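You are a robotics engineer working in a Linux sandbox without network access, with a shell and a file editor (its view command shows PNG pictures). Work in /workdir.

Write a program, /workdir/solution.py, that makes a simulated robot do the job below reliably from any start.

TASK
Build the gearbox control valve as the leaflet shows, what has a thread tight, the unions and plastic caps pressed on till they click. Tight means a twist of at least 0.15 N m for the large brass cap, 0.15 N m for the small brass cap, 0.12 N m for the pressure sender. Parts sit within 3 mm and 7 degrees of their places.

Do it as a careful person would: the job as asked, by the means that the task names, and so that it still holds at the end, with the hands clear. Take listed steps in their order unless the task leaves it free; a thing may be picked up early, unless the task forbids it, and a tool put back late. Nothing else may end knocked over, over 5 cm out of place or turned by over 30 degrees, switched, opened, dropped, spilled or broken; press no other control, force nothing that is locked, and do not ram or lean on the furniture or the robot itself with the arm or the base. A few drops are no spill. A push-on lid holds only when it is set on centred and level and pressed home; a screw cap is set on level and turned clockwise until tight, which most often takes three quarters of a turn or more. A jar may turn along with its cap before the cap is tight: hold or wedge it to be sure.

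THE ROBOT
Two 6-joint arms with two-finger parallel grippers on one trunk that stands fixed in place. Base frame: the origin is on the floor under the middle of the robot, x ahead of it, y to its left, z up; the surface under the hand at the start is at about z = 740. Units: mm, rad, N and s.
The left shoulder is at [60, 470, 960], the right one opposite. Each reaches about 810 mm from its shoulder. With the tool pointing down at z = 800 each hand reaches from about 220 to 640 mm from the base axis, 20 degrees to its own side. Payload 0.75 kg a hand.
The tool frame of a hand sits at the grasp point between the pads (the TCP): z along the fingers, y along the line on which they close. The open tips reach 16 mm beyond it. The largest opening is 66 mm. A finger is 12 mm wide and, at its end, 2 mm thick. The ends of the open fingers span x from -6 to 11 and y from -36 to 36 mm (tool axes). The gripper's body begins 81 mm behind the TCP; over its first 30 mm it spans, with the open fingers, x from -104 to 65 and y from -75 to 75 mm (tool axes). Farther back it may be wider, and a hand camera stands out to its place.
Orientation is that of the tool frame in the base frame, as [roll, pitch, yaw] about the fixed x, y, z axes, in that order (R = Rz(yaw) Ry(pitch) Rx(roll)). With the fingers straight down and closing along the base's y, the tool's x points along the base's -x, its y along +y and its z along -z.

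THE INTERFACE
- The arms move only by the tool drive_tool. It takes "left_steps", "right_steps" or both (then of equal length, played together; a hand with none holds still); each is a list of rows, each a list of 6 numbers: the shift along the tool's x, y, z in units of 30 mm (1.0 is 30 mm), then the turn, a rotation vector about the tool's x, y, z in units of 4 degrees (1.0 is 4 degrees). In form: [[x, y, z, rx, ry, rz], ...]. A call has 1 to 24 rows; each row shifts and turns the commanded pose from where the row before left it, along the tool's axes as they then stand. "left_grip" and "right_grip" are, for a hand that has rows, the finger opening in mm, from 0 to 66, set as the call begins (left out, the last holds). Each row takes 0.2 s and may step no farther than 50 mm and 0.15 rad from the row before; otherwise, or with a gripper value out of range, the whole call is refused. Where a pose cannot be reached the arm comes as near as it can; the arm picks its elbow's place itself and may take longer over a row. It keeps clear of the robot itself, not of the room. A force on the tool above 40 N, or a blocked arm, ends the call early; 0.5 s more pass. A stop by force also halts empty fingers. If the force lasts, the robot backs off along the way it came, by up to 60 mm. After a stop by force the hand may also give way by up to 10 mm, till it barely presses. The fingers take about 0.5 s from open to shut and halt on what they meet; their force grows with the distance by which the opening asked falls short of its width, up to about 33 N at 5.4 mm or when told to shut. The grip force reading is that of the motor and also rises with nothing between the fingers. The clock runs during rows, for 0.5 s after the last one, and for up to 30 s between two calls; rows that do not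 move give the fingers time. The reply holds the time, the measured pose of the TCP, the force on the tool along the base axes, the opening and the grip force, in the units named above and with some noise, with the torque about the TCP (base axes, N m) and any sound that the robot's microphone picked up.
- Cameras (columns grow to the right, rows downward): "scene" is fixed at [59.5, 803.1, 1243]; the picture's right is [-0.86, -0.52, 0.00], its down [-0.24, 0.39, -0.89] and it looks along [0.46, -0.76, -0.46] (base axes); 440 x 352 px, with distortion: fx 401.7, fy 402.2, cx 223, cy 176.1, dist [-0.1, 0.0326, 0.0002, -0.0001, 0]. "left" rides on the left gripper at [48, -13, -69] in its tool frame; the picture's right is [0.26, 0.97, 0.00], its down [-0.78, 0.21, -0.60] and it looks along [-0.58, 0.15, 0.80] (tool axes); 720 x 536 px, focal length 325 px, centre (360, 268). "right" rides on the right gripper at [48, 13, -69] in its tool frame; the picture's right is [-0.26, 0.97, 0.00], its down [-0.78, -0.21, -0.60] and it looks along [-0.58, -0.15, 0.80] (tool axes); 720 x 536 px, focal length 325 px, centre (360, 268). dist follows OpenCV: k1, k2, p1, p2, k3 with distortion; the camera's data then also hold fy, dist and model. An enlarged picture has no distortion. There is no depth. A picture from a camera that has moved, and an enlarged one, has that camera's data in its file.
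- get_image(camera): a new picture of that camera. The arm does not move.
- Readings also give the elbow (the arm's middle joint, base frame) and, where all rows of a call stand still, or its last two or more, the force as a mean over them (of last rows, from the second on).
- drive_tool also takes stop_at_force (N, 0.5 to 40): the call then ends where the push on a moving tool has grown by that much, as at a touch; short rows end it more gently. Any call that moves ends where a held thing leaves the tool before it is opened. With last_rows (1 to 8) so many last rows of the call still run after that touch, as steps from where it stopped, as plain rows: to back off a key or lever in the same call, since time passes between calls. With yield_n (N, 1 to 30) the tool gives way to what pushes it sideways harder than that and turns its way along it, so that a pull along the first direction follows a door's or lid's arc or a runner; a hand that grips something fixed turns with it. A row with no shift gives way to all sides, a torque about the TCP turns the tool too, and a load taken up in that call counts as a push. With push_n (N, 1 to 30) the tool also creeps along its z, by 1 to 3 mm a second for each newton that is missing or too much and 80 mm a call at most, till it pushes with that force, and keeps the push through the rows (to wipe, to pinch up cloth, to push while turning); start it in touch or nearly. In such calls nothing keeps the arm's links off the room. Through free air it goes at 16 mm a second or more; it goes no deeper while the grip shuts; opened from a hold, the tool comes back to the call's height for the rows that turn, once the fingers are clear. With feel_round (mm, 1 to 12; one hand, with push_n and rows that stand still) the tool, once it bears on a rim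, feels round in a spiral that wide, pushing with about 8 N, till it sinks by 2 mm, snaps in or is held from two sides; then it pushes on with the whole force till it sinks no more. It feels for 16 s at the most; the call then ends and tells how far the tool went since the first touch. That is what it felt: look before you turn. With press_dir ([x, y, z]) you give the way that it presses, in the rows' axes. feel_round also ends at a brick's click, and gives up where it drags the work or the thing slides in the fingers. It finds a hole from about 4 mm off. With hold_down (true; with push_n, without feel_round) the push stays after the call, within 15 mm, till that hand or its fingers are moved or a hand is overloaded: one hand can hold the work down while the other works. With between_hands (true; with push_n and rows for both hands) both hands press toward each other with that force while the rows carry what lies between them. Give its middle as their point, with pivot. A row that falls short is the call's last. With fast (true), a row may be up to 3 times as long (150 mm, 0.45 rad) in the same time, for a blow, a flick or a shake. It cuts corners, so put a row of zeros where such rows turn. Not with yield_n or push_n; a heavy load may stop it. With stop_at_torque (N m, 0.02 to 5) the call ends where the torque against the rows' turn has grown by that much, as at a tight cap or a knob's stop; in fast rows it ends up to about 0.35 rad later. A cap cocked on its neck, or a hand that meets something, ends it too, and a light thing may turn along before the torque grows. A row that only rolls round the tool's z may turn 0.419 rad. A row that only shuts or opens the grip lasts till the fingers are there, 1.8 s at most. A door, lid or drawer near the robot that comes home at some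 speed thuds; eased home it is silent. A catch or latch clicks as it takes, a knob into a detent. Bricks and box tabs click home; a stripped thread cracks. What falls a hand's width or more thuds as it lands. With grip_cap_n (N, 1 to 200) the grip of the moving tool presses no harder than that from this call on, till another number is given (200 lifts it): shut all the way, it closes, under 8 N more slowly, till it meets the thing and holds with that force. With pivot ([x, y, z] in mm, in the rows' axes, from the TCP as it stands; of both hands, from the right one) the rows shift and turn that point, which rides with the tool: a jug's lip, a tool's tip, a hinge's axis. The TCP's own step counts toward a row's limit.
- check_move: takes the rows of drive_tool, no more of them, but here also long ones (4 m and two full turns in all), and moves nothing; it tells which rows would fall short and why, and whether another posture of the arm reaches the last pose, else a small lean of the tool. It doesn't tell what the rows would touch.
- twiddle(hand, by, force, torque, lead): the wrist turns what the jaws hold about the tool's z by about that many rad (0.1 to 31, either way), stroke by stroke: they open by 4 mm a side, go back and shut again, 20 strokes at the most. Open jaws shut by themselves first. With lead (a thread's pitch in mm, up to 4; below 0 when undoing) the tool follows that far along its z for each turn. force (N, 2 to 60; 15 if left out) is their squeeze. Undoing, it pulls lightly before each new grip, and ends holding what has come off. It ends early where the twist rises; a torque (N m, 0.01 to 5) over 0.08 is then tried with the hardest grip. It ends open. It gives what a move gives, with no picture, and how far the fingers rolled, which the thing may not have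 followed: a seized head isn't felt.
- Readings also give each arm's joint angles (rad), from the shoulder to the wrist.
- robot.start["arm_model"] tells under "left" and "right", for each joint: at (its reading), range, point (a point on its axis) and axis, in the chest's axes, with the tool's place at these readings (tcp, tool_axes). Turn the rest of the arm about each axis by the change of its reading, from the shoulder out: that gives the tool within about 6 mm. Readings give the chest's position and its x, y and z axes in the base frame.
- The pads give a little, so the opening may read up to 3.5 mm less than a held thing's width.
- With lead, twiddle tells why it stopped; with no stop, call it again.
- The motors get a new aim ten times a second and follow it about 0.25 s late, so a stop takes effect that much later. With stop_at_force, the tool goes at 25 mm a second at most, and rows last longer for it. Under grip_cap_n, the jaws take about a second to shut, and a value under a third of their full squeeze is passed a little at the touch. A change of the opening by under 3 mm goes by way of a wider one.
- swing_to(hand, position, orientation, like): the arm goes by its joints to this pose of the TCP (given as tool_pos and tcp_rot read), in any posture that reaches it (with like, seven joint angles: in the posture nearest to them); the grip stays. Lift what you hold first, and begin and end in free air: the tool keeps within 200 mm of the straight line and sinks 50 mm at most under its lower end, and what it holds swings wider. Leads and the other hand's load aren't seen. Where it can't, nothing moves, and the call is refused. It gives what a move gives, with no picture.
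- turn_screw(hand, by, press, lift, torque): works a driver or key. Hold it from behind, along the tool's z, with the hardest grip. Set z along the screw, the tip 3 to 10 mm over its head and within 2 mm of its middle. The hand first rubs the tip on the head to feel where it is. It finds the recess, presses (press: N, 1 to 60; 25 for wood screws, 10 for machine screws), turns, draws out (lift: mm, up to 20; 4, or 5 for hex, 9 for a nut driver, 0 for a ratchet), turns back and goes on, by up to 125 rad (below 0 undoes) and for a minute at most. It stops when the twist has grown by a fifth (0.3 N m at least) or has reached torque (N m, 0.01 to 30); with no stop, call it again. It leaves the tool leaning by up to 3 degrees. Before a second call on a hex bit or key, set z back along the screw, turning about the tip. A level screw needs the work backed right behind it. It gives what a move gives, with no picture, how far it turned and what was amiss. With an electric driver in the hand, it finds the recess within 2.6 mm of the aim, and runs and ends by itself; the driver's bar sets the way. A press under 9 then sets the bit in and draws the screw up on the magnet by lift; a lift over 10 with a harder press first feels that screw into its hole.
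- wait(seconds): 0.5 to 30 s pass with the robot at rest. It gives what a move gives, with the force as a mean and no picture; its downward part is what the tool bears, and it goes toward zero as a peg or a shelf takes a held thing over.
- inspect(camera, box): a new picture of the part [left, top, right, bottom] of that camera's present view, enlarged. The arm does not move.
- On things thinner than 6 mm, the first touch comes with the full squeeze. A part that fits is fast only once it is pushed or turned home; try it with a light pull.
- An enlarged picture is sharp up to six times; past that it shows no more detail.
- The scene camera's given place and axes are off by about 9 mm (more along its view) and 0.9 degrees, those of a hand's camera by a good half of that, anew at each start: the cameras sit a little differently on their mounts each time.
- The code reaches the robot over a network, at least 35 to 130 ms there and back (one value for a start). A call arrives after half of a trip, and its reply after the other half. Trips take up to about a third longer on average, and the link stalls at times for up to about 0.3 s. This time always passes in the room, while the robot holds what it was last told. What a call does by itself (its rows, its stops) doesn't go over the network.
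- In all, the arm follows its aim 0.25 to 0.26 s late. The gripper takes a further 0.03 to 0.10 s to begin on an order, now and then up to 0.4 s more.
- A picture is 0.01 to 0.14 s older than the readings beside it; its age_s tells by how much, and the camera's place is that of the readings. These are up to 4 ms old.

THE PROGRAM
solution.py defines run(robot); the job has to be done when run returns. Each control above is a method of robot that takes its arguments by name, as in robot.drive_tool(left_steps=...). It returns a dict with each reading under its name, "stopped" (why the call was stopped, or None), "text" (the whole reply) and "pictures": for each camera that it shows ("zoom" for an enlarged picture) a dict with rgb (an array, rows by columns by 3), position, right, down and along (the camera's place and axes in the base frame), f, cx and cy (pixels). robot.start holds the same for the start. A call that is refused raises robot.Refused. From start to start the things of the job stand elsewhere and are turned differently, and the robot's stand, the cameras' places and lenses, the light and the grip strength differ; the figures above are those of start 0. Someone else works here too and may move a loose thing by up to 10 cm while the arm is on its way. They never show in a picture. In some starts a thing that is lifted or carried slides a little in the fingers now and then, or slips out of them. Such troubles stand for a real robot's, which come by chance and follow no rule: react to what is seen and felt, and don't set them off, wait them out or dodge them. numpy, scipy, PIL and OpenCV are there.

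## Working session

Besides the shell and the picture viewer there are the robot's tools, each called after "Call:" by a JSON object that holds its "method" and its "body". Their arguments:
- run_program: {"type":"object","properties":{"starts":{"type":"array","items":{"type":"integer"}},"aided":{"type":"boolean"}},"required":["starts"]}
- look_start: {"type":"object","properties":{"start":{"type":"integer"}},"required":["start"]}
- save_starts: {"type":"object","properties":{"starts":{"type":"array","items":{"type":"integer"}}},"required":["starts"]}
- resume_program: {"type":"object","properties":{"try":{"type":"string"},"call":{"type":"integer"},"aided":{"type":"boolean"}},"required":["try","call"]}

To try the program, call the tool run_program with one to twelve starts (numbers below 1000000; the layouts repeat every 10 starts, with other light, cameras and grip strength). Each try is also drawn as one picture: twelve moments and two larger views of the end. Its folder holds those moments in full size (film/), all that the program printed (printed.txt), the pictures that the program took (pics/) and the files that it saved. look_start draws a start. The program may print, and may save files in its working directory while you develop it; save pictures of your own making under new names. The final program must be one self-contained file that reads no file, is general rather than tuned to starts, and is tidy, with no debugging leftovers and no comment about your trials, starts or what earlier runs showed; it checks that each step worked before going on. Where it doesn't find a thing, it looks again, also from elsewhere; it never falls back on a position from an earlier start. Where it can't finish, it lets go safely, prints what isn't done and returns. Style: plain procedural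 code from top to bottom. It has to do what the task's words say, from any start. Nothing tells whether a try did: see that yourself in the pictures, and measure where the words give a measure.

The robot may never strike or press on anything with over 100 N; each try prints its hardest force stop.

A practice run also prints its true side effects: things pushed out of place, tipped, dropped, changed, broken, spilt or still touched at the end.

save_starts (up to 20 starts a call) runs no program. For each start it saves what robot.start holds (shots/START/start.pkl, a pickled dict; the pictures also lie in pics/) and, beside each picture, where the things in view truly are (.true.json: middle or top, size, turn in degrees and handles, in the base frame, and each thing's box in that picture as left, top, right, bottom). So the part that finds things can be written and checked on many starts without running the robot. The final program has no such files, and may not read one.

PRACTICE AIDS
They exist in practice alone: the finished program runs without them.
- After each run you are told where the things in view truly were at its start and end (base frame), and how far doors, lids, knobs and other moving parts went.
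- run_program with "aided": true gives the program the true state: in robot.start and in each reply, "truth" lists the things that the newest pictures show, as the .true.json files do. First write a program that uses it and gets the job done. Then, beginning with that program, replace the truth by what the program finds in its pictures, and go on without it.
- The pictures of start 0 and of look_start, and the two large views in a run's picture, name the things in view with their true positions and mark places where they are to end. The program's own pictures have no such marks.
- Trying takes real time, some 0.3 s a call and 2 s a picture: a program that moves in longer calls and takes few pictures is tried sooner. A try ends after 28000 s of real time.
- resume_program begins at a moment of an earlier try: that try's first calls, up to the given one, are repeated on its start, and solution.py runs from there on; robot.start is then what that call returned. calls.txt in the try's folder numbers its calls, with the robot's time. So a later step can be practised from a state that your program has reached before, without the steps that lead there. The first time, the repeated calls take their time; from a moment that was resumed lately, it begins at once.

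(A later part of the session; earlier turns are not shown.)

```bash
cd /workdir && cat src/50_handle.py src/45_where.py
```

```text
# ---------------------------------------------------------------- handling

PAD = np.array([2.5, 0.0, 11.0])
TIP_CORNERS = np.array([[8.55, 0.0, 16.0], [-1.6, 0.0, 16.0]])
FINGER_EDGES = (((8.14, 1.9, 16), (21, 30, -48)), ((8.55, 0, 16), (20, 4, -40)), ((-1.6, 0, 16), (-30, 8, -64)))
FINGER_POINTS = np.vstack([np.linspace(tip, root, 9) for tip, root in FINGER_EDGES])
BODY_POINTS = np.array([(x, y, -81) for x in range(-104, 66, 13) for y in range(-72, 73, 12) if abs(x) < 30 or abs(y) < 40])
MOST_LEAN = 40
LEANS = (-35, 55)  # beyond these, the gripper's body comes too near the table
TABLE_SPOTS = [np.array([330.0, y, TABLE_Z]) for y in range(-40, -221, -30)]
SPARE_SPOTS = [np.array([320.0, y, TABLE_Z]) for y in range(-220, 181, 50)]


def by_flats(name):
    return name.endswith("brass cap")


def grip_pose(name, pose, R):
    """The tool's pose, turned as R, with the pads on a part."""
    return pose[0] + PARTS[name]["grip"][0] * pose[1][:, 2] - R @ PAD, R


def carrying_height(name):
    return max(CLEAR_Z, 850 + PARTS[name]["grip"][0])


def hand_points(name, tool):
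    """Points on the gripper's body and on the fingers, opened for a part."""
    finger = FINGER_POINTS + [0, PARTS[name]["grip"][1] / 2 + 7, 0]
    return np.vstack([finger, finger * [1, -1, 1], BODY_POINTS]) @ tool[1].T + tool[0]


def crowding(name, tool):
    """Above 0 where the hand would run into the table, a board, the block or another part."""
    points = hand_points(name, tool)
    heights = floor_heights(points, 3)
    for other, (foot, _) in other_parts(name):
        near = np.linalg.norm((points - foot)[:, :2], axis=1) < rings_of(other)[:, 0].max() + 4
        heights[near] = np.maximum(heights[near], foot[2] + part_height(other) + 2)
    return max((heights - points[:, 2]).max(), 0) / 20


def grip_strain(hand, name, foot, yaw, lean, sweep=0):
    """The awkwardness of holding a part at a place, above and beyond it, and of turning it either way by sweep."""
    beyond = arm_axes(hand, foot) @ [8, 0, 25]
    poses = [grip_pose(name, (foot + shift, np.eye(3)), leaning(yaw + turn, lean)) for shift, turn in ((beyond, 0), (0, -sweep), (0, 0), (0, sweep))]
    return max([0] + [awkwardness(hand, *pose) for pose in poses])


def flat_yaws(pose, near):
    """The three yaws nearest to a given one in which the fingers lie on the flats of a hexagon."""
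    first = (yaw_of(pose[1]) - near + 30) % 60 - 30
    return near + np.array(sorted(first + np.array([-60, 0, 60]), key=abs))


def grip_yaws(hand, name, pose):
    """The yaws in which the fingers can close on an upright part, the easiest first."""
    if name == "lever":
        return yaw_of(pose[1]) + 90 + np.array([0, -10, 10, -20, 20, -30, 30])
    if by_flats(name):
        return flat_yaws(pose, bearing(hand, pose[0]))
    return bearing(hand, pose[0]) + np.array([0, -10, 10, -20, 20, -30, 30, -45, 45, -60, 60, -80, 80])


def plan_grip(hand, name, source, target, sweep=0):
    """How a hand can take a part and bring it to a target pose: the strain, the least lean, the yaws at both ends."""
    plans = []
    for lean in range(8, MOST_LEAN + 1, 2):
        takings = [(grip_strain(hand, name, source[0], yaw, lean) + crowding(name, grip_pose(name, source, leaning(yaw, lean))), yaw)
                   for yaw in grip_yaws(hand, name, source)]
        if name == "lever":
            turn = yaw_of(source[1].T @ target[1])
            plans += [(strain + grip_strain(hand, name, target[0], yaw + turn, lean), lean, yaw, yaw + turn) for strain, yaw in takings]
        else:
            yaws = bearing(hand, target[0]) + np.array([0, -10, 10, -20, 20, -30, 30])
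            settings = [(grip_strain(hand, name, target[0], yaw, lean, sweep), yaw) for yaw in yaws]
            taking, setting = (min(choices, key=lambda choice: choice[0]) for choices in (takings, settings))
            plans.append((taking[0] + setting[0], lean, taking[1], setting[1]))
        if min(plan[0] for plan in plans) == 0:
            break
    return min(plans, key=lambda plan: plan[:2])


def holds(hand, name, over_corners=False):
    width = PARTS[name]["grip"][1]
    return width - 4.5 < ARM[hand]["width"] < width * (1.16 if over_corners else 1) + 1.8


def find_in_hand(view, name):
    """Finds the part between the fingers, also if it has slid or tipped there. Returns its pose in the tool's frame."""
    hand = view["hand"]
    held, camera = ARM[hand]["held"], camera_mount(hand)
    tilt = 1e-4 if name == "ball" else 0.01
    shots = [(view, camera, lambda eye: part_edges(name, eye))]
    best = fit_edges(shots, held, [1, 1, 1, tilt, tilt, 0.05], (5, 3, 2))
    slides = np.mgrid[-8:8.1:0.8, 0:1, -6:14.1:0.8].reshape(3, -1).T
    guesses = []
    for tip in np.radians([0] if name == "ball" else np.arange(-24, 25, 4)):
        pose = PAD + rot_y(tip) @ (held[0] - PAD), rot_y(tip) @ held[1]
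        scores = edge_scores(view, relative(camera, pose), part_edges(name, relative(pose, camera)[0]), slides @ pose[1])
        guesses.append((scores.max(), (pose[0] + slides[scores.argmax()], pose[1])))
    fits = [fit_edges(shots, pose, [1, 1, 1, 3 * tilt, 3 * tilt, 0.05], (5, 3, 2)) for _, pose in sorted(guesses, key=lambda guess: -guess[0])[:3]]
    slid = max(fits, key=lambda fit: fit[2])
    say('  in hand', dd(held, best[0]), round(best[1], 2), best[2], 'slid', dd(held, slid[0]), round(slid[1], 2), slid[2]) #DEV
    if slid[2] > 1.15 * best[2] + 5:
        best = slid
    if not holds(hand, name) or best[1] < 0.25:
        raise Trouble(f"the {name} is not seen between the fingers")
    ARM[hand]["held"] = best[0]
    return best[0]


def clear_of_floor(name, tool, floor):
    return raised(tool, max(floor + 1.5 - hand_points(name, tool)[:, 2].min(), 0))


def grip_part(robot, hand, name, pose, floor, R):
    """Grips a part that rests about at a pose, on a floor of that height or sunk into it, with the tool turned as R."""
    make_room_for(robot, hand)
    width = PARTS[name]["grip"][1]
    travel(robot, hand, raised(grip_pose(name, pose, R), 35), CLEAR_Z, grip=width + (14 if has_fallen(pose) and not by_flats(name) else 18), rest=2)
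    LOST[name] = pose[0]
    far = look(robot, hand)
    seen, share = locate(far, name, pose, floor)
    say('  seen', dd(pose, seen), round(share, 2), truth(robot, name)) #DEV
    if share < 0.4:
        raise Trouble(f"the {name} is not where it was")
    if by_flats(name) or name == "lever" or has_fallen(pose):
        R = rot_z(rot_vector(seen[1] @ pose[1].T)[2]) @ R
    grip = clear_of_floor(name, grip_pose(name, seen, R), floor)
    move(robot, hand, raised(grip, 18), step=9)
    move(robot, hand, raised(grip, 8), step=5)
    first = seen #DEV
    seen, share = fit_resting([far, look(robot, hand)], name, seen, floor, (5, 3, 2), 1.5)[:2]
    say('  seen twice', dd(first, seen), round(share, 2)) #DEV
    grip = clear_of_floor(name, grip_pose(name, seen, R), floor)
    lower(robot, hand, PAD, grip[0] + R @ PAD, beyond=-0.8)
    hold_still(robot, hand, 4, grip=0)
    state(robot, hand, '  shut', grip) #DEV
    if not (ARM[hand]["width"] > 3 if has_fallen(pose) else holds(hand, name)):
        raise Trouble(f"the fingers did not close well on the {name}")
    p, R = relative(true_pose(hand), seen)
    pinched = (p + PARTS[name]["grip"][0] * R[:, 2]) * [1, 0, 1]
    R = rot(np.cross(R[:, 2], R[:, 2] * [1, 0, 1])) @ R
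    ARM[hand]["held"] = pinched - PARTS[name]["grip"][0] * R[:, 2], R


def take(robot, hand, name, pose, floor, R):
    """Grips a part and draws it clear of its floor."""
    grip_part(robot, hand, name, pose, floor, R)
    if not lift(robot, hand, ARM[hand]["held"][0], hidden_below(pose, floor) + 4):
        let_go(robot, hand, name)
        raise Trouble(f"the {name} does not come up")
    del LOST[name]


def upright_lean(axis):
    """The lean that brings an axis, given in the tool's frame, upright."""
    return np.degrees(np.arctan2(-axis[0], -axis[2]))


def holding_pose(held, foot, yaw):
    """The tool's pose that brings the held part upright with its foot at a place."""
    axis = held[1][:, 2]
    R = leaning(yaw, upright_lean(axis))
    R = rot(np.cross(R @ axis, UP)) @ R
    return foot - R @ held[0], R


def let_go(robot, hand, name):
    bear(robot, hand, ARM[hand]["held"][0], true_pose(hand), 0)
    hold_still(robot, hand, 3, grip=max(ARM[hand]["width"], PARTS[name]["grip"][1]) + 12)
    ARM[hand]["held"] = None


def set_down(robot, hand, name, foot, yaw, check=True):
    """Sets the held part on the table, if wanted after a look at how it sits in the fingers."""
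    travel(robot, hand, holding_pose(ARM[hand]["held"], foot + 22 * UP, yaw), carrying_height(name), rest=2)
    held = find_in_hand(look(robot, hand), name) if check else ARM[hand]["held"]
    say('  carried', truth(robot, name)) #DEV
    move(robot, hand, holding_pose(held, foot + 8 * UP, yaw), step=7)
    lower(robot, hand, held[0], foot - 8 * UP)
    p, R = compose(true_pose(hand), held)
    say('  stood', p - foot, ARM[hand]['force']) #DEV
    PLACES[name] = (np.r_[p[:2], TABLE_Z], rot_z(np.radians(yaw_of(R)))), TABLE_Z
    let_go(robot, hand, name)
    move(robot, hand, raised(true_pose(hand), 24), step=6)


def tool_strain(hand, name, tool):
    return max(awkwardness(hand, *tool), awkwardness(hand, *raised(tool, 35)), 0) + crowding(name, tool)


def free_spots(hand, name):
    """All ways to set the held part on the table as (strain, foot, yaw), the easiest first."""
    ways = [(tool_strain(hand, name, holding_pose(ARM[hand]["held"], foot, bearing(hand, foot) + turn))
             + abs(turn) / 2000 + abs(foot[1] + 50) / 10000, foot, bearing(hand, foot) + turn)
            for foot in SPARE_SPOTS for turn in range(-150, 151, 15)]
    return sorted(ways, key=lambda way: way[0])


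def tumbling_grips(name, pose, floor, tilt):
    """All ways to grip a fallen part so that the wrist can bring its axis about to a tilt, the easiest first.
    Each is the strain, the hand, the tool's turn, and its lean at that tilt."""
    axis = pose[1][:, 2]
    if abs(axis[2]) > 0.8:
        yaws, rolls = yaw_of(pose[1]) + np.arange(0, 360, 60 if by_flats(name) else 20), [0]
    else:
        yaws, rolls = np.degrees(np.arctan2(axis[1], axis[0])) + np.array([0, 180]), [0, -8, 8, -16, 16]
    ways = [(np.inf, None, None, None)]
    for yaw, roll, first in ((yaw, roll, lean) for yaw in yaws for roll in rolls for lean in range(LEANS[0], LEANS[1] + 1, 15)):
        R = rot(np.radians(roll) * axis) @ leaning(yaw, first)
        lean = upright_lean(R.T @ axis)
        lean -= np.sign(lean) * tilt
        last = np.clip(lean, *LEANS)
        if abs(lean - last) < 12:
            tool = clear_of_floor(name, grip_pose(name, pose, R), floor)
            bother = (abs(lean - last) + abs(roll)) / 100 + (abs(first - 10) + abs(last - 10)) / 2000
            ways += [(tool_strain(hand, name, tool) + bother, hand, R, last) for hand in HANDS]
    return sorted(ways, key=lambda way: way[0])


def tumble(robot, name, way, tilt):
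    """Takes a fallen part and sets it on the table at a tilt; if not upright, then so that the next grip will be easy."""
    _, hand, R, lean = way
    pose, floor = PLACES[name]
    take(robot, hand, name, pose, floor, R)
    held, level = ARM[hand]["held"], leaning(0, lean).T
    underside = ARM[hand]["held"] = middle_of(name, held) - level[:, 2] * middle_height(name, level[:, 2] @ held[1][:, 2]), level
    spots = free_spots(hand, name)[:100]
    if tilt:
        spots = [(strain + tumbling_grips(name, compose(holding_pose(underside, foot, yaw), held), TABLE_Z, 0)[0][0], foot, yaw)
                 for strain, foot, yaw in spots]
    strain, foot, yaw = min(spots, key=lambda spot: spot[0])
    say('  to spot', round(strain, 2), foot, round(yaw - bearing(hand, foot)), 'lean', round(lean)) #DEV
    set_down(robot, hand, name, foot, yaw, check=False)
    LOST[name] = foot


def stand_up(robot, name):
    """Stands a fallen part upright or, where the wrist can't do that at once, lays it so that it can."""
    upright, level = (tumbling_grips(name, *PLACES[name], tilt)[0] for tilt in (0, 90))
    say('  tumbling', upright[:2], level[:2]) #DEV
    if upright[0] < level[0] + 0.13:
        tumble(robot, name, upright, 0)
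    else:
        tumble(robot, name, level, 90)


def bring_near(robot, name, target, sweep):
    """Stands a part on the table where the left hand can take it with the lean that its port calls for."""
    source, floor = whereabouts(name)
    hand, plans = "right" if source[0][1] < 0 else "left", []
    for foot in TABLE_SPOTS:
        spot = foot, rot_z(np.radians(bearing("left", foot) - 90 * (name == "lever")))
        first, second = plan_grip(hand, name, source, spot), plan_grip("left", name, spot, target, sweep)
        plans.append((first[0] + second[0], second[1] + first[1] / 10, first, spot))
    _, _, (_, lean, taking, setting), spot = min(plans, key=lambda plan: plan[:2])
    if by_flats(name):
        setting = flat_yaws(spot, setting)[0]
    say('  first plan', hand, spot[0], lean, round(taking), round(setting)) #DEV
    take(robot, hand, name, source, floor, leaning(taking, lean))
    set_down(robot, hand, name, spot[0], setting)


def fetch(robot, name, sweep):
    """Gets a part into the left hand, the only one that reaches all ports. Returns the yaw in which to mount it."""
    for _ in range(5):
        if name in LOST:
            search(robot, name)
        if not has_fallen(whereabouts(name)[0]):
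            break
        stand_up(robot, name)
    else:
        raise Trouble(f"the {name} does not stay upright")
    target = mount_pose(name, max(MOUNTS[name][2], -10))
    source, floor = whereabouts(name)
    if source[0][1] < 0 and floor == TABLE_Z + BOARD_HEIGHT or plan_grip("left", name, source, target, sweep)[0] > 0.15:
        bring_near(robot, name, target, sweep)
        source, floor = whereabouts(name)
    strain, lean, taking, setting = plan_grip("left", name, source, target, sweep)
    say('  left plan', round(strain, 2), lean, round(taking), round(setting), sweep) #DEV
    take(robot, "left", name, source, floor, leaning(taking, lean))
    return setting


def free_hand(robot, hand, name):
    """After a mishap, sets down what the hand still holds or notes where it lost it, and parks the hand."""
    arm = ARM[hand]
    if arm["held"] is not None:
        hold_still(robot, hand, 3)
        if arm["width"] > 3 and lift(robot, hand, arm["held"][0], 10):
            try:
                set_down(robot, hand, name, *free_spots(hand, name)[0][1:])
            except Trouble:
                set_down(robot, hand, name, *free_spots(hand, name)[0][1:], check=False)
        LOST[name], arm["held"] = place_of(hand, PAD), None
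    hold_still(robot, hand, 3, grip=arm["width"] + 12)
    park(robot, hand)


# ---------------------------------------------------------------- where the parts are and where they go
# Heights are those of a part's foot above the block's top: where it meets its port, and where it ends.

MOUNTS = {  # port, meets, ends, how; in the leaflet's order
    "piston": ("large", 8, -36, "drop"), "ball": ("small", 10, -28, "drop"),
    "yellow spring": ("large", 8, -14, "drop"), "green spring": ("small", 8, -14, "drop"),
    "large brass cap": ("large", 10, 0, "screw"), "small brass cap": ("small", 10, 0, "screw"),
    "pressure sender": ("sender", 0, -8, "screw"), "strainer": ("in", 0, -40, "drop"),
    "inlet union": ("in", 0, -10, "click"), "outlet union": ("out", 0, -10, "click"),
    "yellow dust cap": ("in", 24, 9, "click"), "blue dust cap": ("out", 24, 9, "click"),
    "spool": ("spool", 0, -32, "set"), "lever": ("spool", 29, 5, "set"), "black cap": ("spool", 29, 17, "click")}
MOUNTED = []
PLACES = {}  # pose and floor height of the loose parts that are not in their slots
LOST = {}  # for a part that has to be looked for, the point near which it is expected
SEARCH_VIEWS = ((-18, 12, 240), (18, 22, 210))  # yaw off the arm's bearing, lean, distance of the camera


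def mount_pose(name, height=None, block=None):
    port, _, end, _ = MOUNTS[name]
    place = np.array([*PORTS[port][:2], end if height is None else height], float)
    return compose(fixture_pose("block") if block is None else block, (place, np.eye(3)))


def rim_height(name):
    return PORTS[MOUNTS[name][0]][2]


def stands_out(name):
    return MOUNTS[name][2] + part_height(name) > 10


def whereabouts(name):
    return PLACES.get(name, (slot_pose(name), TABLE_Z + BOARD_HEIGHT))


def other_parts(name):
    """Name and pose of all other parts that can be seen or be in the way."""
    return [(other, mount_pose(other) if other in MOUNTED else whereabouts(other)[0])
            for other in PARTS if other != name and (other not in MOUNTED or stands_out(other))]


def floor_heights(points, margin=0.0):
    heights = np.full(len(points), TABLE_Z)
    for name, half in HALF_SIZE.items():
        p, R = fixture_pose(name)
        heights[(np.abs((points - p) @ R)[:, :2] < np.add(half, margin)).all(1)] = TABLE_Z + FIXTURE_HEIGHT[name]
    return heights


def has_fallen(pose):
    return pose[1][2, 2] < 0.7


def middle_of(name, pose):
    return pose[0] + pose[1][:, 2] * part_height(name) / 2


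def hidden_below(pose, floor):
    """How much of a part's length is sunk into the floor, less a little."""
    return -1.0 if has_fallen(pose) else floor - pose[0][2] - 0.5


def mounted_edges(name, eye):
    """The round edges of a mounted part in the block's frame."""
    foot = mount_pose(name, block=(0.7 * UP, np.eye(3)))[0]  # the edges of the block itself are chamfered by that much
    points, tangents, polarity = part_edges(name, eye - foot, rim_height(name) + 0.5 - foot[2], round_only=True)
    return points + foot, tangents, polarity


def block_shots(view, hiding):
    """Shots of the block and of each part that sits firmly on it, with what is nearer to the camera left out."""
    camera, shots = camera_pose(view), []
    view = covered(view, hiding)
    standing = [name for name in MOUNTED if stands_out(name)]
    for name in sorted(standing, key=lambda name: np.linalg.norm(mount_pose(name, MOUNTS[name][2] + 12)[0] - camera[0])):
        if MOUNTS[name][3] != "drop":
            shots.append((view, camera, lambda eye, name=name: mounted_edges(name, eye)))
        view = covered(view, [(name, mount_pose(name))])
    return shots + [(view, camera, block_edges)]


def find_block(view, hiding, reach=16, turn=6):
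    """The block's pose as this picture shows it, within a reach and a turn in degrees of where it was.
    hiding lists (name, pose) of parts in the way that aren't mounted yet."""
    camera, block, shots = camera_pose(view), fixture_pose("block"), block_shots(view, hiding)
    fits = [fit_edges(shots, block, [1, 1, 1, 0.005, 0.005, 0.01], (5, 3, 2))]
    if fits[0][1] < 0.7:
        step = 0.5 + reach / 55
        shifts = np.mgrid[-reach:reach:step, -reach:reach:step, 0:1].reshape(3, -1).T
        for angle in np.radians(np.arange(-turn, turn + 1, 2)):
            pose = nudged(block, np.array([0, 0, 0, 0, 0, angle]))
            seen = [(free, outline(free, relative(camera, pose), model(relative(pose, camera)[0]))[0]) for free, _, model in shots]
            scores = sum(len(edges[0]) * edge_scores(free, relative(camera, pose), some(edges, slice(None, None, 2)), shifts)
                         for free, edges in seen if len(edges[0]))
            guess = nudged(pose, np.r_[shifts[np.argmax(scores)], 0, 0, 0])
            fits.append(fit_edges(shots, guess, [2, 2, 1, 0.005, 0.005, 0.03], (7, 5, 3, 2)))
    pose, share, count, _ = max(fits, key=lambda fit: fit[2])
    say('  block seen', dd(block, pose), round(share, 2), count, len(fits)) #DEV
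    if share < 0.5 or count < 30:
        LOST["block"] = block[0]
        raise Trouble("the block is not where it was")
    LOST.pop("block", None)
    note_fixture("block", pose)
    return pose


def search_block(robot):
    make_room_for(robot, "left")
    for yaw, lean, distance in SEARCH_VIEWS * 2:
        travel(robot, "left", viewing_pose("left", FIXTURES["block"][:3], yaw, lean, distance + 40), CLEAR_Z, grip=66, rest=2)
        try:
            return find_block(look(robot, "left"), [], 110, 30)
        except Trouble:
            continue
    raise Trouble("the block is not found")


def part_shots(views, name, above):
    return [(view, camera_pose(view), lambda eye: part_edges(name, eye, above)) for view in views]


def fit_resting(views, name, pose, floor, reaches, height_doubt=0.5):
    """Fits a part that stands or lies on a floor, from a guess of its pose."""
    upright_axis = np.abs(pose[1][2]) > 0.7
    doubt = np.r_[np.where(upright_axis, height_doubt, 2), np.where(upright_axis, 0.1, 0.06 if has_fallen(pose) else 0.004)]
    return fit_edges(part_shots(views, name, hidden_below(pose, floor)), pose, doubt, reaches)


def shift_scores(view, name, pose, above, shifts, every=1):
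    """How well a part matches a picture for each shift from a pose, in the base's axes."""
    camera = camera_pose(view)
    edges = some(part_edges(name, relative(pose, camera)[0], above), slice(None, None, every))
    return edge_scores(view, relative(camera, pose), edges, shifts @ pose[1])


def locate(view, name, pose, floor):
    """Finds a part within some millimetres of a pose. Returns its pose and how well it matches."""
    shifts = np.mgrid[-12:12.1:0.6, -12:12.1:0.6, 0:1].reshape(3, -1).T
    scores = shift_scores(view, name, pose, hidden_below(pose, floor), shifts)
    fits = [fit_resting([view], name, (pose[0] + shift, pose[1]), floor, (3, 2, 2)) for shift in best_shifts(scores, shifts, 1.5, 3)]
    return max(fits, key=lambda fit: fit[2])[:2]


def resting_poses(name):
    """The ways in which a part can stand or lie on a floor, about the origin."""
    poses = []
    for tilt in [0] + PARTS[name]["falls"]:
        turns = 24 if tilt % 180 or name == "lever" else 4 if "hexagon" in PARTS[name] else 1
        for heading in np.radians(15 * np.arange(turns)):
            R = rot_z(heading) @ rot_y(np.radians(tilt)) @ rot_z(np.pi / 2)
            poses.append((middle_height(name, R[2, 2]) * UP - R[:, 2] * part_height(name) / 2, R))
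    return poses


def likely_poses(view, name, centre, count):
    """The poses on the table, a board or the block within 125 mm of a point that match a picture best, with their floors."""
    camera, guesses = camera_pose(view), []
    xx, yy, _, free = cv2.split(slopes_of(view))
    busy = cv2.GaussianBlur(np.minimum(xx + yy, 6) * free, (0, 0), 7)
    for tile in centre * [1, 1, 0] + np.mgrid[-100:101:50, -100:101:50, 0:1].reshape(3, -1).T:
        shifts = np.mgrid[-24:25:1.5, -24:25:1.5, 0:1].reshape(3, -1).T
        floors = floor_heights(tile + shifts)
        pixels = project(view, relative(camera, (tile, np.eye(3))), shifts + np.outer(floors + 10, UP))[0]
        worthwhile = in_picture(view, pixels) & (sample(busy, np.clip(pixels, 0, 9999)[None])[0] > 1.0)
        for floor in np.unique(floors[worthwhile]):
            places = shifts[worthwhile & (floors == floor)]
            for p, R in resting_poses(name):
                scores = shift_scores(view, name, (tile + floor * UP + p, R), -1.0, places, 3)
                guesses.append((scores.max(), (tile + floor * UP + p + places[scores.argmax()], R), floor))
    return [guess[1:] for guess in sorted(guesses, key=lambda guess: -guess[0])[:count]]


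def spot_part(views, name, centre):
    """Where two pictures agree best on a part: in its slot, at its port or loose.
    Returns the share of its edges that they show there, its pose and its floor."""
    views = [covered(view, other_parts(name)) for view in views]
    guesses = [(slot_pose(name), TABLE_Z + BOARD_HEIGHT)] + [guess for view in views for guess in likely_poses(view, name, centre, 30)]
    if stands_out(name):
        port, rim = mount_pose(name), FIXTURES["block"][2] + rim_height(name)
        heights = np.outer(np.arange(0, 60, 0.5), UP)
        port = raised(port, heights[shift_scores(views[0], name, port, part_height(name) - 8, heights).argmax(), 2])
        guesses.append((port, max(rim, port[0][2])))
    fits = []
    for guess, floor in guesses:
        pose, _, count, _ = fit_resting(views, name, guess, floor, (5, 3, 2), 1.5)
        total = sum(len(model(relative(pose, camera)[0])[0]) for _, camera, model in part_shots(views, name, hidden_below(pose, floor)))
        fits.append((count / max(total, 60) * (abs(middle_of(name, pose)[2] - middle_of(name, guess)[2]) < 3.5), pose, floor))
    say('  search', [(middle_of(name, f[1]).round().tolist(), round(np.degrees(np.arccos(f[1][1][2, 2]))), round(f[0], 2)) for f in sorted(fits, key=lambda fit: -fit[0])[:30] if f[0] == max(g[0] for g in fits if np.linalg.norm(g[1][0] - f[1][0]) < 5)][:4]) #DEV
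    return max(fits, key=lambda fit: fit[0])


def search(robot, name):
    """Looks for a part that has been moved or has fallen: first where it is expected, then all over the table."""
    near, finds = LOST[name], []
    others = [np.array([x, y, TABLE_Z]) for x in (370.0, 540.0) for y in range(-270, 451, 180)]
    for centre in [near] + sorted(others, key=lambda other: np.linalg.norm(other - near)):
        hand, views = "left" if centre[1] > -20 else "right", []
        make_room_for(robot, hand)
        target = np.r_[centre[:2], TABLE_Z + 20] - 20 * arm_axes(hand, centre)[:, 0]
        for yaw, lean, distance in SEARCH_VIEWS:
            travel(robot, hand, viewing_pose(hand, target, yaw, lean, distance), CLEAR_Z, grip=66, rest=2)
            views.append(look(robot, hand))
        board = fit_fixture(views[0], hand + " board", False) or fit_fixture(views[0], hand + " board", True)
        if board is not None and np.linalg.norm(board[0][0] - FIXTURES[hand + " board"][:3]) < 120:
            note_fixture(hand + " board", board[0])
        finds.append(spot_part(views, name, centre))
        if finds[-1][0] > 0.6:
            break
    share, pose, floor = max(finds, key=lambda find: find[0])
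    if share < 0.4:
        raise Trouble(f"the {name} is not found")
    PLACES[name] = pose, floor
    del LOST[name]
```

```bash
cd /workdir && cat src/40_parts.py src/30_survey.py && cat dev/devlib.py dev/e14.py dev/e15.py
```

```text
# ---------------------------------------------------------------- the parts
# A part's frame has its origin in the middle of its foot and z along its axis. A profile lists (radius, height)
# from the foot up, with the rim of a bore at either end; a hexagon is (width across flats, from, to).

PARTS = {  # grip: height and width; slot: the board and the foot's place on it; falls: the other tilts at which it can rest
    "piston": {"grip": (17, 20), "slot": ("left board", 66, 66, 0), "falls": [90],
               "profile": [(10, 0.6), (10, 4.5), (10, 6.4), (10, 14.7), (10, 16.6), (10, 20.5), (8.8, 21.8)]},
    "ball": {"grip": (9.5, 14), "slot": ("left board", 66, -66, 7), "falls": [], "profile": [(7, 0), (7, 14)]},
    "yellow spring": {"grip": (27, 19), "slot": ("left board", 0, 0, -14), "falls": [90], "profile": [(9.5, 0), (9.5, 34), (7.4, 34)]},
    "green spring": {"grip": (27, 14), "slot": ("left board", 66, 0, -14), "falls": [90], "profile": [(6.6, 0), (6.6, 34), (5, 34)]},
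    "large brass cap": {"grip": (14, 32), "slot": ("right board", -66, 66, 0), "falls": [90, 180], "hexagon": (32, 0.6, 20),
                        "profile": [(14.3, 0.3), (14.7, 20), (14.7, 24.2), (14.2, 24.8)]},
    "small brass cap": {"grip": (14, 25), "slot": ("right board", 0, 66, 0), "falls": [90, 180], "hexagon": (24.8, 0.7, 20.3),
                        "profile": [(11, 0.3), (11.4, 20.3), (11.4, 24.2), (10.7, 24.8)]},
    "pressure sender": {"grip": (27, 20), "slot": ("right board", 66, 66, -8), "falls": [91], "hexagon": (21.8, 8, 16.5),
                        "profile": [(6.8, 0), (6.8, 8), (10, 16.5), (10, 30.5), (9.1, 31.3)]},
    "strainer": {"grip": (23, 17), "slot": ("left board", 0, -66, 0), "falls": [90, 180],
                 "profile": [(7.9, 0), (7.9, 4.2), (7.9, 25.7), (8.2, 26.2), (8.2, 29.2), (4.85, 29.2)]},
    "inlet union": {"grip": (28, 14), "slot": ("right board", -66, 0, -10), "falls": [68, 90, 111],
                    "profile": [(8.35, 0), (8.35, 10), (12.4, 10), (12.4, 18.2), (6.85, 18.2), (6.85, 32.4), (5, 33.8)]},
    "outlet union": {"grip": (28, 10), "slot": ("right board", 0, 0, -10), "falls": [68, 90, 109],
                     "profile": [(5.9, 0), (5.9, 10), (9.9, 10), (9.9, 18.1), (5, 18.2), (5, 32.6), (3.1, 34)]},
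    "yellow dust cap": {"grip": (15.5, 22), "slot": ("right board", -66, -66, 0), "falls": [84, 180],
                        "profile": [(7.1, 0), (9.55, 0), (9.55, 14.7), (11.05, 14.7), (11.05, 17.2)]},
    "blue dust cap": {"grip": (15.5, 18), "slot": ("right board", 0, -66, 0), "falls": [84, 180],
                      "profile": [(5.2, 0), (7.4, 0), (7.4, 14.9), (9.1, 14.9), (9.1, 17.4)]},
    "spool": {"grip": (50, 14), "slot": ("left board", -66, 66, -14), "falls": [83, 108],
              "profile": [(10.9, 0), (10.9, 30.7), (14.8, 30.7), (14.8, 35.8), (6.8, 36.2), (6.8, 60.2)]},
    "lever": {"grip": (10, 28), "slot": ("left board", -66, 0, 0), "falls": [], "profile": [(14.2, 0), (14.2, 11.7), (7.5, 11.7)]},
    "black cap": {"grip": (11, 22), "slot": ("left board", 0, 66, 0), "falls": [90, 180],
                  "profile": [(7.1, 0), (11.05, 0), (11.05, 15), (10.1, 17.2)]}}
LEVER_ARM = (8.0, 68.0, 6.0)  # half its width, its length from the hub's axis, the height of its top


def inside_part(part, points):
    """Whether points lie well within the part, its bore taken as filled."""
    radii, heights = np.array(part["profile"], float).T
    radius, z = np.hypot(points[..., 0], points[..., 1]), points[..., 2]
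    limit = np.interp(z, heights + 1e-3 * np.arange(len(heights)), radii)
    inside = (z > heights[0] + 0.1) & (z < heights[-1] - 0.1) & (radius < limit - 0.2)
    if "hexagon" in part:
        flats, low, high = part["hexagon"]
        angle = np.arctan2(points[..., 1], points[..., 0]) % (np.pi / 3) - np.pi / 6
        inside |= (z > low + 0.1) & (z < high - 0.1) & (radius * np.cos(angle) < flats / 2 - 0.8)
    return inside


def part_edges(name, eye, above=-1.0, round_only=False):
    """The part's rims and outlines that an eye can see, leaving out what lies lower on it than above."""
    part = PARTS[name]
    if name == "ball":
        sight = eye - 7 * UP
        distance = np.linalg.norm(sight)
        points, tangents, polarity = circle(UP * 49 / distance, 7 * np.sqrt(1 - 49 / distance**2), 48)
        turn = rot_z(np.arctan2(sight[1], sight[0])) @ rot_y(np.arccos(sight[2] / distance))
        return points @ turn.T + 7 * UP, tangents @ turn.T, polarity
    edges = [circle(z * UP, radius, int(4 * radius) + 8) for radius, z in part["profile"]]
    azimuth, distance = np.arctan2(eye[1], eye[0]), max(np.hypot(eye[0], eye[1]), 1e-6)
    for (radius, low), (upper_radius, high) in zip(part["profile"], part["profile"][1:]):
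        if radius == upper_radius and high - low > 2 and distance > radius:
            for side in (-1, 1):
                out = rot_z(azimuth + side * np.arccos(radius / distance))[:, 0] * radius
                edges.append(segment(out + low * UP, out + high * UP, int(high - low)))
    if "hexagon" in part and not round_only:
        flats, low, high = part["hexagon"]
        corners = [rot_z(k * np.pi / 3)[:, 0] * flats / np.sqrt(3) for k in range(7)]
        for corner, following in zip(corners, corners[1:]):
            edges += [segment(corner + z * UP, following + z * UP, 10) for z in (low, high - 0.5)]
            edges.append(segment(corner * 0.99 + (low + 1) * UP, corner * 0.99 + (high - 1) * UP, int(high - low)))
    if name == "lever" and not round_only:
        edges += [segment((x, -14, LEVER_ARM[2]), (x, -LEVER_ARM[1], LEVER_ARM[2]), 30) for x in (-LEVER_ARM[0], LEVER_ARM[0])]
    edges = joined(edges)
    edges = some(edges, edges[0][:, 2] >= above)
    sight = eye - edges[0]
    sight /= np.linalg.norm(sight, axis=1)[:, None]
    rays = edges[0][:, None] + sight[:, None] * np.r_[0.8:8:0.8, 8:60:2.0][:, None]
    return some(edges, ~inside_part(part, rays).any(1))


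def part_height(name):
    return PARTS[name]["profile"][-1][1]


def rings_of(name, hexagon_scale=0.5):
    """The radii and heights of a part's rims, its hexagon taken as round."""
    flats, *ends = PARTS[name].get("hexagon", [0])
    return np.array(sorted(PARTS[name]["profile"] + [(flats * hexagon_scale, z) for z in ends], key=lambda ring: ring[1]), float)


def middle_height(name, rise):
    """The height of the middle of a resting part's axis, of which rise is the upward share."""
    radii, heights = rings_of(name).T
    return np.max(radii * np.sqrt(max(1 - rise**2, 0)) - (heights - part_height(name) / 2) * rise)


def slot_pose(name):
    board, *place = PARTS[name]["slot"]
    return compose(fixture_pose(board), (np.array(place, float), np.eye(3)))


def covered(view, things):
    """A copy of a view in which what lies behind these parts, given as (name, pose), is left out."""
    mask = np.zeros(view["hidden"].shape, np.uint8)
    for name, pose in things:
        rings = rings_of(name, 0.58)
        solids = [np.vstack([circle(z * UP, radius + 1, 16)[0] for radius, z in pair]) for pair in zip(rings, rings[1:])]
        if name == "lever":
            solids.append(np.array([(x, y, z) for x in (-9, 9) for y in (0, -LEVER_ARM[1]) for z in (0, LEVER_ARM[2])]))
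        for points in solids:
            pixels, depth = project(view, relative(camera_pose(view), pose), points)
            if depth.min() > 5:
                cv2.fillConvexPoly(mask, cv2.convexHull(pixels.astype(np.int32)), 1)
    return {key: view[key] for key in view if key != "slopes"} | {"hidden": view["hidden"] | (mask > 0)}


# ---------------------------------------------------------------- survey and calibration

CLEAR_Z = 875.0
PARK = {"left": (np.array([330.0, 300.0, 900.0]), leaning(-25, 0)), "right": (np.array([330.0, -300.0, 900.0]), leaning(25, 0))}
SEARCH_POSES = {  # TCP, yaw, lean
    ("left", "block"): [((400, 170, 980), -15, 27), ((420, 120, 940), -25, 25), ((380, 200, 930), -25, 20), ((440, 160, 960), -5, 25)],
    ("left", "left board"): [((380, 330, 1000), -5, 22), ((420, 380, 960), -10, 10), ((400, 300, 940), 15, 15)],
    ("right", "right board"): [((380, -200, 1000), 10, 22), ((420, -240, 960), 25, 15), ((400, -160, 940), 5, 20)],
    ("right", "block"): [((380, -60, 960), 40, 30), ((410, -40, 920), 35, 32), ((360, -20, 930), 30, 30)]}
CALIBRATION_VIEWS = {  # fixture, yaw off the arm's bearing, lean, distance of the camera
    "left": [("block", 35, 30, 190), ("block", -20, 15, 190), ("block", 10, 35, 150), ("block", 30, 10, 160), ("block", -10, 30, 170),
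             ("left board", -25, 25, 210), ("left board", 25, 5, 220), ("left board", 0, 35, 200)],
    "right": [("block", -25, 35, 210), ("block", 10, 35, 230), ("right board", -30, 30, 210), ("right board", 25, 10, 210),
              ("right board", -10, 5, 230), ("right board", 15, 35, 190)]}


def viewing_pose(hand, target, yaw, lean, distance):
    """A pose within reach that shows the target above the fingertips."""
    ray = np.array([-0.33, 0.09 if hand == "left" else -0.09, 0.94])
    choices = []
    for other_lean in range(0, 42, 2):
        for farther in range(0, 200, 20):
            R = leaning(bearing(hand, target) + yaw, other_lean)
            p = target - R @ (ARM[hand]["mount"][0] + ray * (distance + farther))
            p[2] = max(p[2], CLEAR_Z)
            choices.append((1000 * max(awkwardness(hand, p, R), 0) + abs(other_lean - lean) + farther / 2, (p, R)))
    return min(choices, key=lambda choice: choice[0])[1]


def park(robot, hand):
    if np.linalg.norm(true_pose(hand)[0] - PARK[hand][0]) > 25:
        travel(robot, hand, PARK[hand], CLEAR_Z)


def make_room_for(robot, hand):
    park(robot, "right" if hand == "left" else "left")


def find_fingers(robot, hand):
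    for shift in ((0, 0, -50), (-30, 30, -30), (0, -60, -40)):
        views = []
        for opening in (30, 66):
            travel(robot, hand, (PARK[hand][0] + shift, PARK[hand][1]), grip=opening, rest=4)
            views.append(make_view(hand, robot.get_image(camera=hand)["pictures"][hand]))
        pose, share, _, information = fit_fingers(views)
        if share > 0.8:
            ARM[hand]["fingers"] = pose, weight_of(information, [0.1, 0.05, 0.1, 0.004, 0.002, 0.002])
            ARM[hand]["table colour"] = np.median(views[0]["rgb"][10:120].reshape(-1, 3), 0)
            return
    raise Trouble(f"the {hand} camera does not show its fingers")


def find_fixture(robot, hand, name):
    for p, yaw, lean in SEARCH_POSES[hand, name]:
        travel(robot, hand, (np.array(p, float), leaning(yaw, lean)), rest=2)
        if sight_fixture(look(robot, hand), name, loose=True):
            calibrate()
            return
    raise Trouble(f"the {hand} camera does not find the {name}")


def survey(robot):
    for hand in ("right", "left"):
        find_fingers(robot, hand)
    calibrate()
    for hand in HANDS:
        find_fixture(robot, hand, hand + " board")
        find_fixture(robot, hand, "block")
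        found = 0
        for name, yaw, lean, distance in CALIBRATION_VIEWS[hand]:
            travel(robot, hand, viewing_pose(hand, FIXTURES[name][:3], yaw, lean, distance), CLEAR_Z, rest=2)
            view = look(robot, hand)
            if sight_fixture(view, name) or sight_fixture(view, name, loose=True):
                found += 1
                calibrate()
        if found < 3:
            raise Trouble(f"the {hand} arm could not be calibrated")
        travel(robot, hand, PARK[hand])


# ---- development only
import copy, pickle, time as _time, os
np.set_printoptions(precision=2, suppress=True, linewidth=200)
_LOG = open("dev.txt", "w")
_TRACE = open("trace.txt", "w")
def trace(*a):
    print('   ', *a, file=_TRACE, flush=True)
def say(*a):
    print(*a, file=_LOG, flush=True); print(*a, file=_TRACE, flush=True)
KNOWN = ('time', 'tool_pos', 'tcp_rot', 'wrist_force', 'mean force', 'wrist_torque', '_width', 'grasp_force', 'joint angles', '_elbow', 'chest', 'allow a turn', 'stops so far')
class Log:
    def __init__(s, robot):
        s.r = robot; s.log = [('start', {}, s.strip(robot.start))]; s.start = robot.start; s.Refused = robot.Refused; s.last = robot.start; s.truth = {}; s.n = 0; s.anchor = {}; s.part = ''
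        s.tr(robot.start)
    def tr(s, r):
        for t in [t for t in r.get('truth', []) if 'sock' not in t['name']]:
            o = s.anchor.get(t['name'])
            if o is None or t['name'] == TN.get(s.part, s.part): s.anchor[t['name']] = t
            elif np.linalg.norm(np.subtract(o['centre'], t['centre'])) > 2.5 or abs(o.get('tilt', 0) - t.get('tilt', 0)) > 3:
                say('MOVED call', s.n, t['name'], o['centre'], o.get('yaw'), o.get('tilt'), '->', t['centre'], t.get('yaw'), t.get('tilt')); s.anchor[t['name']] = t
            s.truth[t['name']] = t
    def strip(s, r):
        d = dict(r); d['pictures'] = {k: {a: b for a, b in v.items() if a != 'rgb'} for k, v in r.get('pictures', {}).items()}; return d
    def __getattr__(s, n):
        def f(**k):
            r = getattr(s.r, n)(**k); s.n += 1
            d = s.strip(r); d['_arm'] = {h: {a: copy.deepcopy(ARM[h][a]) for a in ('errors', 'command', 'heading', 'q')} for h in ARM}
            s.log.append((n, k, d)); s.tr(r)
            if 'left_tool_pos' in r:
                s.last = r
                x = [l for l in r['text'].split('\n') if l.strip() and not any(k in l for k in KNOWN)]
                if x: say('   call', s.n, n, x)
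            return r
        return f
    def save(s): pickle.dump(s.log, open('log.pkl', 'wb'))
STATE = ('ARM', 'FIXTURES', 'SIGHTINGS', 'PLACES', 'MOUNTED', 'SOUNDS', 'LOST')
def checkpoint(robot, name):
    say('CHECKPOINT', name, 'call', robot.n, 'time', robot.last['time'])
    pickle.dump({k: globals()[k] for k in STATE if k in globals()}, open(f'ck_{name}.pkl', 'wb'))
def restore(path):
    for k, v in pickle.load(open(path, 'rb')).items():
        if k not in globals(): continue
        g = globals()[k]; g.clear(); (g.extend if isinstance(g, list) else g.update)(v)
def run(robot):
    robot = Log(robot)
    try: main(robot)
    except Exception:
        import traceback; say(traceback.format_exc()); print('EXCEPTION, see dev.txt')
    finally: robot.save()
TN = {'piston': 'bronze piston', 'ball': 'steel ball', 'strainer': 'oil strainer', 'inlet union': 'brass inlet union', 'outlet union': 'steel outlet union', 'spool': 'selector spool', 'lever': 'red selector lever', 'black cap': 'black lever cap'}
def truth(robot, name):
    t = robot.truth.get(TN.get(name, name))
    if not t: return None
    b = robot.truth['valve block']; c = rot_z(np.radians(b['yaw'])).T @ (np.array(t['centre']) - b['centre'])
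    return f"truth {name} c {t['centre']} inblock {c[:2].round(1)} z {t.get('foot_top_z')} yaw {t.get('yaw')} tilt {t.get('tilt')}"
def dd(a, b):
    d = difference(a, b); return np.r_[d[:3], np.degrees(d[3:])]
def state(robot, hand, tag='', ref=None):
    r = robot.last; p, R = true_pose(hand)
    say(tag, 't', r['time'], 'p', p if ref is None else p - ref[0], '' if ref is None else np.degrees(rot_vector(R @ ref[1].T)), 'F', r.get(hand + '_mean force', r[hand + '_wrist_force']), 'T', r[hand + '_wrist_torque'], 'w', r[hand + '_width'], r[hand + '_grasp_force'], r['stopped'] or '')
def snap(view, pose, edges, fname, k=2):
    from PIL import Image
    im = cv2.resize((255 * (view['rgb'] / 255)**.7).astype('u1'), None, fx=k, fy=k, interpolation=cv2.INTER_CUBIC)
    for u in outline(view, pose, edges)[1]: cv2.circle(im, tuple(((u + .5) * k * 16 - 8).astype(int).tolist()), 14, (255, 0, 255), -1, cv2.LINE_AA, 4)
    Image.fromarray(im[::-1, ::-1]).save(fname)
def zoom_at(robot, hand, point, size=170):
    """enlarged picture round a tool-frame point"""
    v = {'f': robot.start['pictures'][hand]['f'] if hand in robot.start['pictures'] else 325, 'centre': np.array([360, 268])}
    u = project(v, relative(camera_mount(hand), (np.zeros(3), np.eye(3))), point[None])[0][0]
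    x, y = int(np.clip(u[0], size * .67, 720 - size * .67)), int(np.clip(u[1], size / 2, 536 - size / 2))
    return robot.inspect(camera=hand, box=[int(x - size * .67), int(y - size / 2), int(x + size * .67), int(y + size / 2)])
def lags(hand):
    return ((ARM[hand]['q'] - inverse(hand, *ARM[hand]['command'])) * 1000).round(0)
def main(robot):
    begin_arms(robot.start); survey(robot); checkpoint(robot, 'survey')
    for name in MOUNTS:
        robot.part = name
        say('==', name, robot.n, robot.last['time'], 'cpu', round(_time.process_time()), 'wall', round(_time.time() - T0))
        try:
            mount(robot, name)
        except Trouble as e:
            say('GAVE UP', e); print('GAVE UP', e); break
        robot.get_image(camera='scene'); say('  done', truth(robot, name))
        checkpoint(robot, name.replace(' ', '_'))
    for hand in HANDS:
        hold_still(robot, hand, 3, grip=ARM[hand]["width"] + 12)
        park(robot, hand)
    say('END', MOUNTED, clicks(), SOUNDS, robot.last['time'], 'cpu', round(_time.process_time()), 'wall', round(_time.time() - T0))
T0 = _time.time()
import random
def layout(robot):
    c = robot.truth['valve block']['centre'][:2]
    return int(np.argmin([np.hypot(c[0] - x, c[1] - y) for x, y in ((495,119),(528,122),(520,111),(490,103),(565,104),(499,114),(548,110),(546,48),(582,89),(568,114))]))
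def zs(robot, union, cap):
    u, c = robot.truth[TN[union]], robot.truth[cap]
    return u['centre'][2], c['foot_top_z'][0], u['tilt'], c['tilt']
TIP = TIP_CORNERS[0] - [1, 0, 0]
def ramp_press(robot, name, block, height, wanted, extra, step, most=14):
    top = mount_pose(name, MOUNTS[name][2] + part_height(name) + height, block)[0]
    slant = arm_axes('left', top) @ [0.5, 0, 1]
    lean = next((l for l in range(8, 50, 2) if awkwardness('left', top + 16 * slant - leaning(bearing('left', top), l) @ TIP, leaning(bearing('left', top), l)) <= 0), 50) + extra
    R = leaning(bearing('left', top), lean)
    move(robot, 'left', (top + 22 * slant - R @ TIP, R), step=9, grip=0)
    move(robot, 'left', (top + 12 * slant - R @ TIP, R), step=4)
    lower(robot, 'left', TIP, top, 0.5, beyond=-3.5)
    at = arm_axes('left', top).T @ (place_of('left', TIP) - top)
    heard = len(SOUNDS)
    f = push(robot, 'left', TIP, -UP, np.arange(1, most + 2.1, step), lambda: clicks() >= wanted or 'pop' in ''.join(SOUNDS[heard:]))
    lift(robot, 'left', TIP, 4)
    return f'lean {lean} at {at} force {f}'
def regrip(robot, name, block, R):
    pose = mount_pose(name, block=block)
    grip_part(robot, 'left', name, pose, max(pose[0][2], block[0][2]), R)
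    LOST.pop(name, None)
def collar(robot, union, block, R):
    centre = mount_pose(union, 0, block)[0]
    yaw = bearing('left', centre)
    grips = [clear_of_floor(union, (centre - R @ PAD, R), centre[2] + 1.5) for lean in range(8, 47, 2) for R in [leaning(yaw, lean)]]
    grip = min(grips, key=lambda tool: max(awkwardness("left", *tool) - 0.1, 0))
    travel(robot, "left", raised(grip, 40), grip=32)
    move(robot, "left", raised(grip, 9), step=6)
    lower(robot, "left", PAD, grip[0] + grip[1] @ PAD, beyond=-0.8)
    hold_still(robot, 'left', 4, grip=0)
    say('    collar width', ARM['left']['width'])
def release(robot, name):
    ARM['left']['held'] = PAD, np.eye(3); let_go(robot, 'left', name)
    move(robot, "left", raised(true_pose("left"), 15), step=7)
    return look_down_on(robot, name)
def press_tests(robot, union, cap, limit):
    robot.part = union; mount(robot, union); robot.part = cap
    mouth, yaw = enter(robot, cap, fetch(robot, cap, 0)); let_go(robot, 'left', cap); R = true_pose('left')[1]
    k = random.randrange(12); j = random.randrange(12)
    view, block = look_down_on(robot, cap)
    while robot.last['time'] < limit:
        k += 1; heard = len(SOUNDS); before = zs(robot, union, cap)
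        height = min(height_above_seat(view, cap, block), 3)
        v = k % 4
        if v == 0:
            press_top(robot, cap, block, height, 14); info = ''
            if clicks() < 2 and SOUNDS[heard:] == ['snap']: press_top(robot, cap, block, 1.0, 14)
        else: info = ramp_press(robot, cap, block, height, 2, *[(0, 1.0), (10, 1.0), (0, 3.5)][v - 1])
        move(robot, 'left', grip_pose(cap, mount_pose(cap, 40, block), R), grip=36)
        say('RESULT press V%d' % v, before, info, SOUNDS[heard:], '->', zs(robot, union, cap), clicks())
        heard = len(SOUNDS); popped = lambda: len(SOUNDS) > heard
        across = arm_axes('left', mouth)[:, 1] * random.choice([-1, 1]); j += 1
        if clicks() == 2: how = ['across', 'collar up', 'up', 'across', 'out', 'collar up'][j % 6]
        elif zs(robot, union, cap)[0] > 802: how = ['across', 'collar down', 'out'][j % 3]
        else: how = None
        f = None
        if how and how.startswith('collar'):
            collar(robot, union, block, R); f = push(robot, 'left', PAD, UP if 'up' in how else -UP, np.arange(1, 22 if 'up' in how else 12), popped)
        elif how:
            regrip(robot, cap, block, R)
            if not popped(): f = push(robot, 'left', PAD, {'across': across, 'up': UP, 'out': -arm_axes('left', mouth)[:, 0]}[how], np.arange(0.7, 22 if how == 'up' else 9, 1 if how == 'up' else 0.7), popped)
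        if how: view, block = release(robot, cap)
        else: view, block = look_down_on(robot, cap)
        say('RESULT reset', how, f, SOUNDS[heard:], '->', zs(robot, union, cap), clicks())
_take = take
DROP = []
def take(robot, hand, name, pose, floor, R):
    _take(robot, hand, name, pose, floor, R)
    if DROP:
        DROP.clear(); p, R = true_pose(hand)
        goal = (np.array([330, -70, 0]) if hand == 'right' else mount_pose(name)[0]) - p; goal[2] = 0
        up = random.uniform(20, 130); side = max(up - 80, 0) * random.uniform(0.3, 1.6) * goal / np.linalg.norm(goal)
        move(robot, hand, (p + up * UP + side, R)); 
        move(robot, hand, (p + (up + 5) * UP + side + 15 * goal / np.linalg.norm(goal), R @ rot([0.1, 0.1, 0])), grip=ARM[hand]['width'] + 5)
        hold_still(robot, hand, 3, grip=0); robot.get_image(camera='scene')
        say('RESULT dropped', name, round(up), truth(robot, name))
        raise Trouble('dropped')
def drop_tests(robot, names, limit):
    for name in names:
        if robot.last['time'] > limit: break
        robot.part = name; DROP.append(1); t0 = robot.last['time']
        say('==', name, robot.n, robot.last['time'], 'cpu', round(_time.process_time()), 'wall', round(_time.time() - T0))
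        for attempt in range(5):
            try:
                fetch(robot, name, sweep_of(name))
                strain, foot, yaw = min(free_spots('left', name), key=lambda s: s[0] + 5 * any(np.linalg.norm(o[1][0][:2] - s[1][:2]) < 40 for o in other_parts(name)))
                source = slot_pose(name)
                set_down(robot, 'left', name, foot, yaw); park(robot, 'left'); robot.get_image(camera='scene')
                say('RESULT recovered', name, 'attempts', attempt, 'time', round(robot.last['time'] - t0), truth(robot, name))
                break
            except Trouble as trouble:
                say('TROUBLE', trouble, truth(robot, name), [ARM[h]['width'] for h in HANDS])
                for hand in HANDS: free_hand(robot, hand, name)
                if robot.last['time'] > limit + 200: break
        else: say('RESULT lost', name)
        checkpoint(robot, name.replace(' ', '_'))
def main(robot):
    random.seed(int(robot.start['left_tool_pos'][0] * 100 + robot.start['right_wrist_force'][0] * 1000))
    begin_arms(robot.start); survey(robot); checkpoint(robot, 'survey'); n = layout(robot); say('layout', n)
    if n in (7, 8): press_tests(robot, 'outlet union', 'blue dust cap', 1250)
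    elif n == 9: press_tests(robot, 'inlet union', 'yellow dust cap', 1250)
    else:
        drop_tests(robot, {0: ['piston', 'large brass cap', 'yellow dust cap', 'lever', 'green spring', 'outlet union'],
                           1: ['ball', 'small brass cap', 'inlet union', 'spool', 'black cap', 'yellow spring'],
                           2: ['yellow spring', 'pressure sender', 'outlet union', 'strainer', 'blue dust cap', 'lever'],
                           3: ['lever', 'blue dust cap', 'spool', 'large brass cap', 'ball', 'strainer'],
                           4: ['green spring', 'black cap', 'inlet union', 'small brass cap', 'piston', 'pressure sender'],
                           5: ['strainer', 'spool', 'pressure sender', 'yellow dust cap', 'ball', 'large brass cap'],
                           6: ['black cap', 'outlet union', 'piston', 'lever', 'green spring', 'inlet union']}[n], 950)
    for hand in HANDS:
        hold_still(robot, hand, 3, grip=ARM[hand]["width"] + 12); park(robot, hand)
    say('END', clicks(), robot.last['time'], 'cpu', round(_time.process_time()), 'wall', round(_time.time() - T0))
T0 = _time.time()
```

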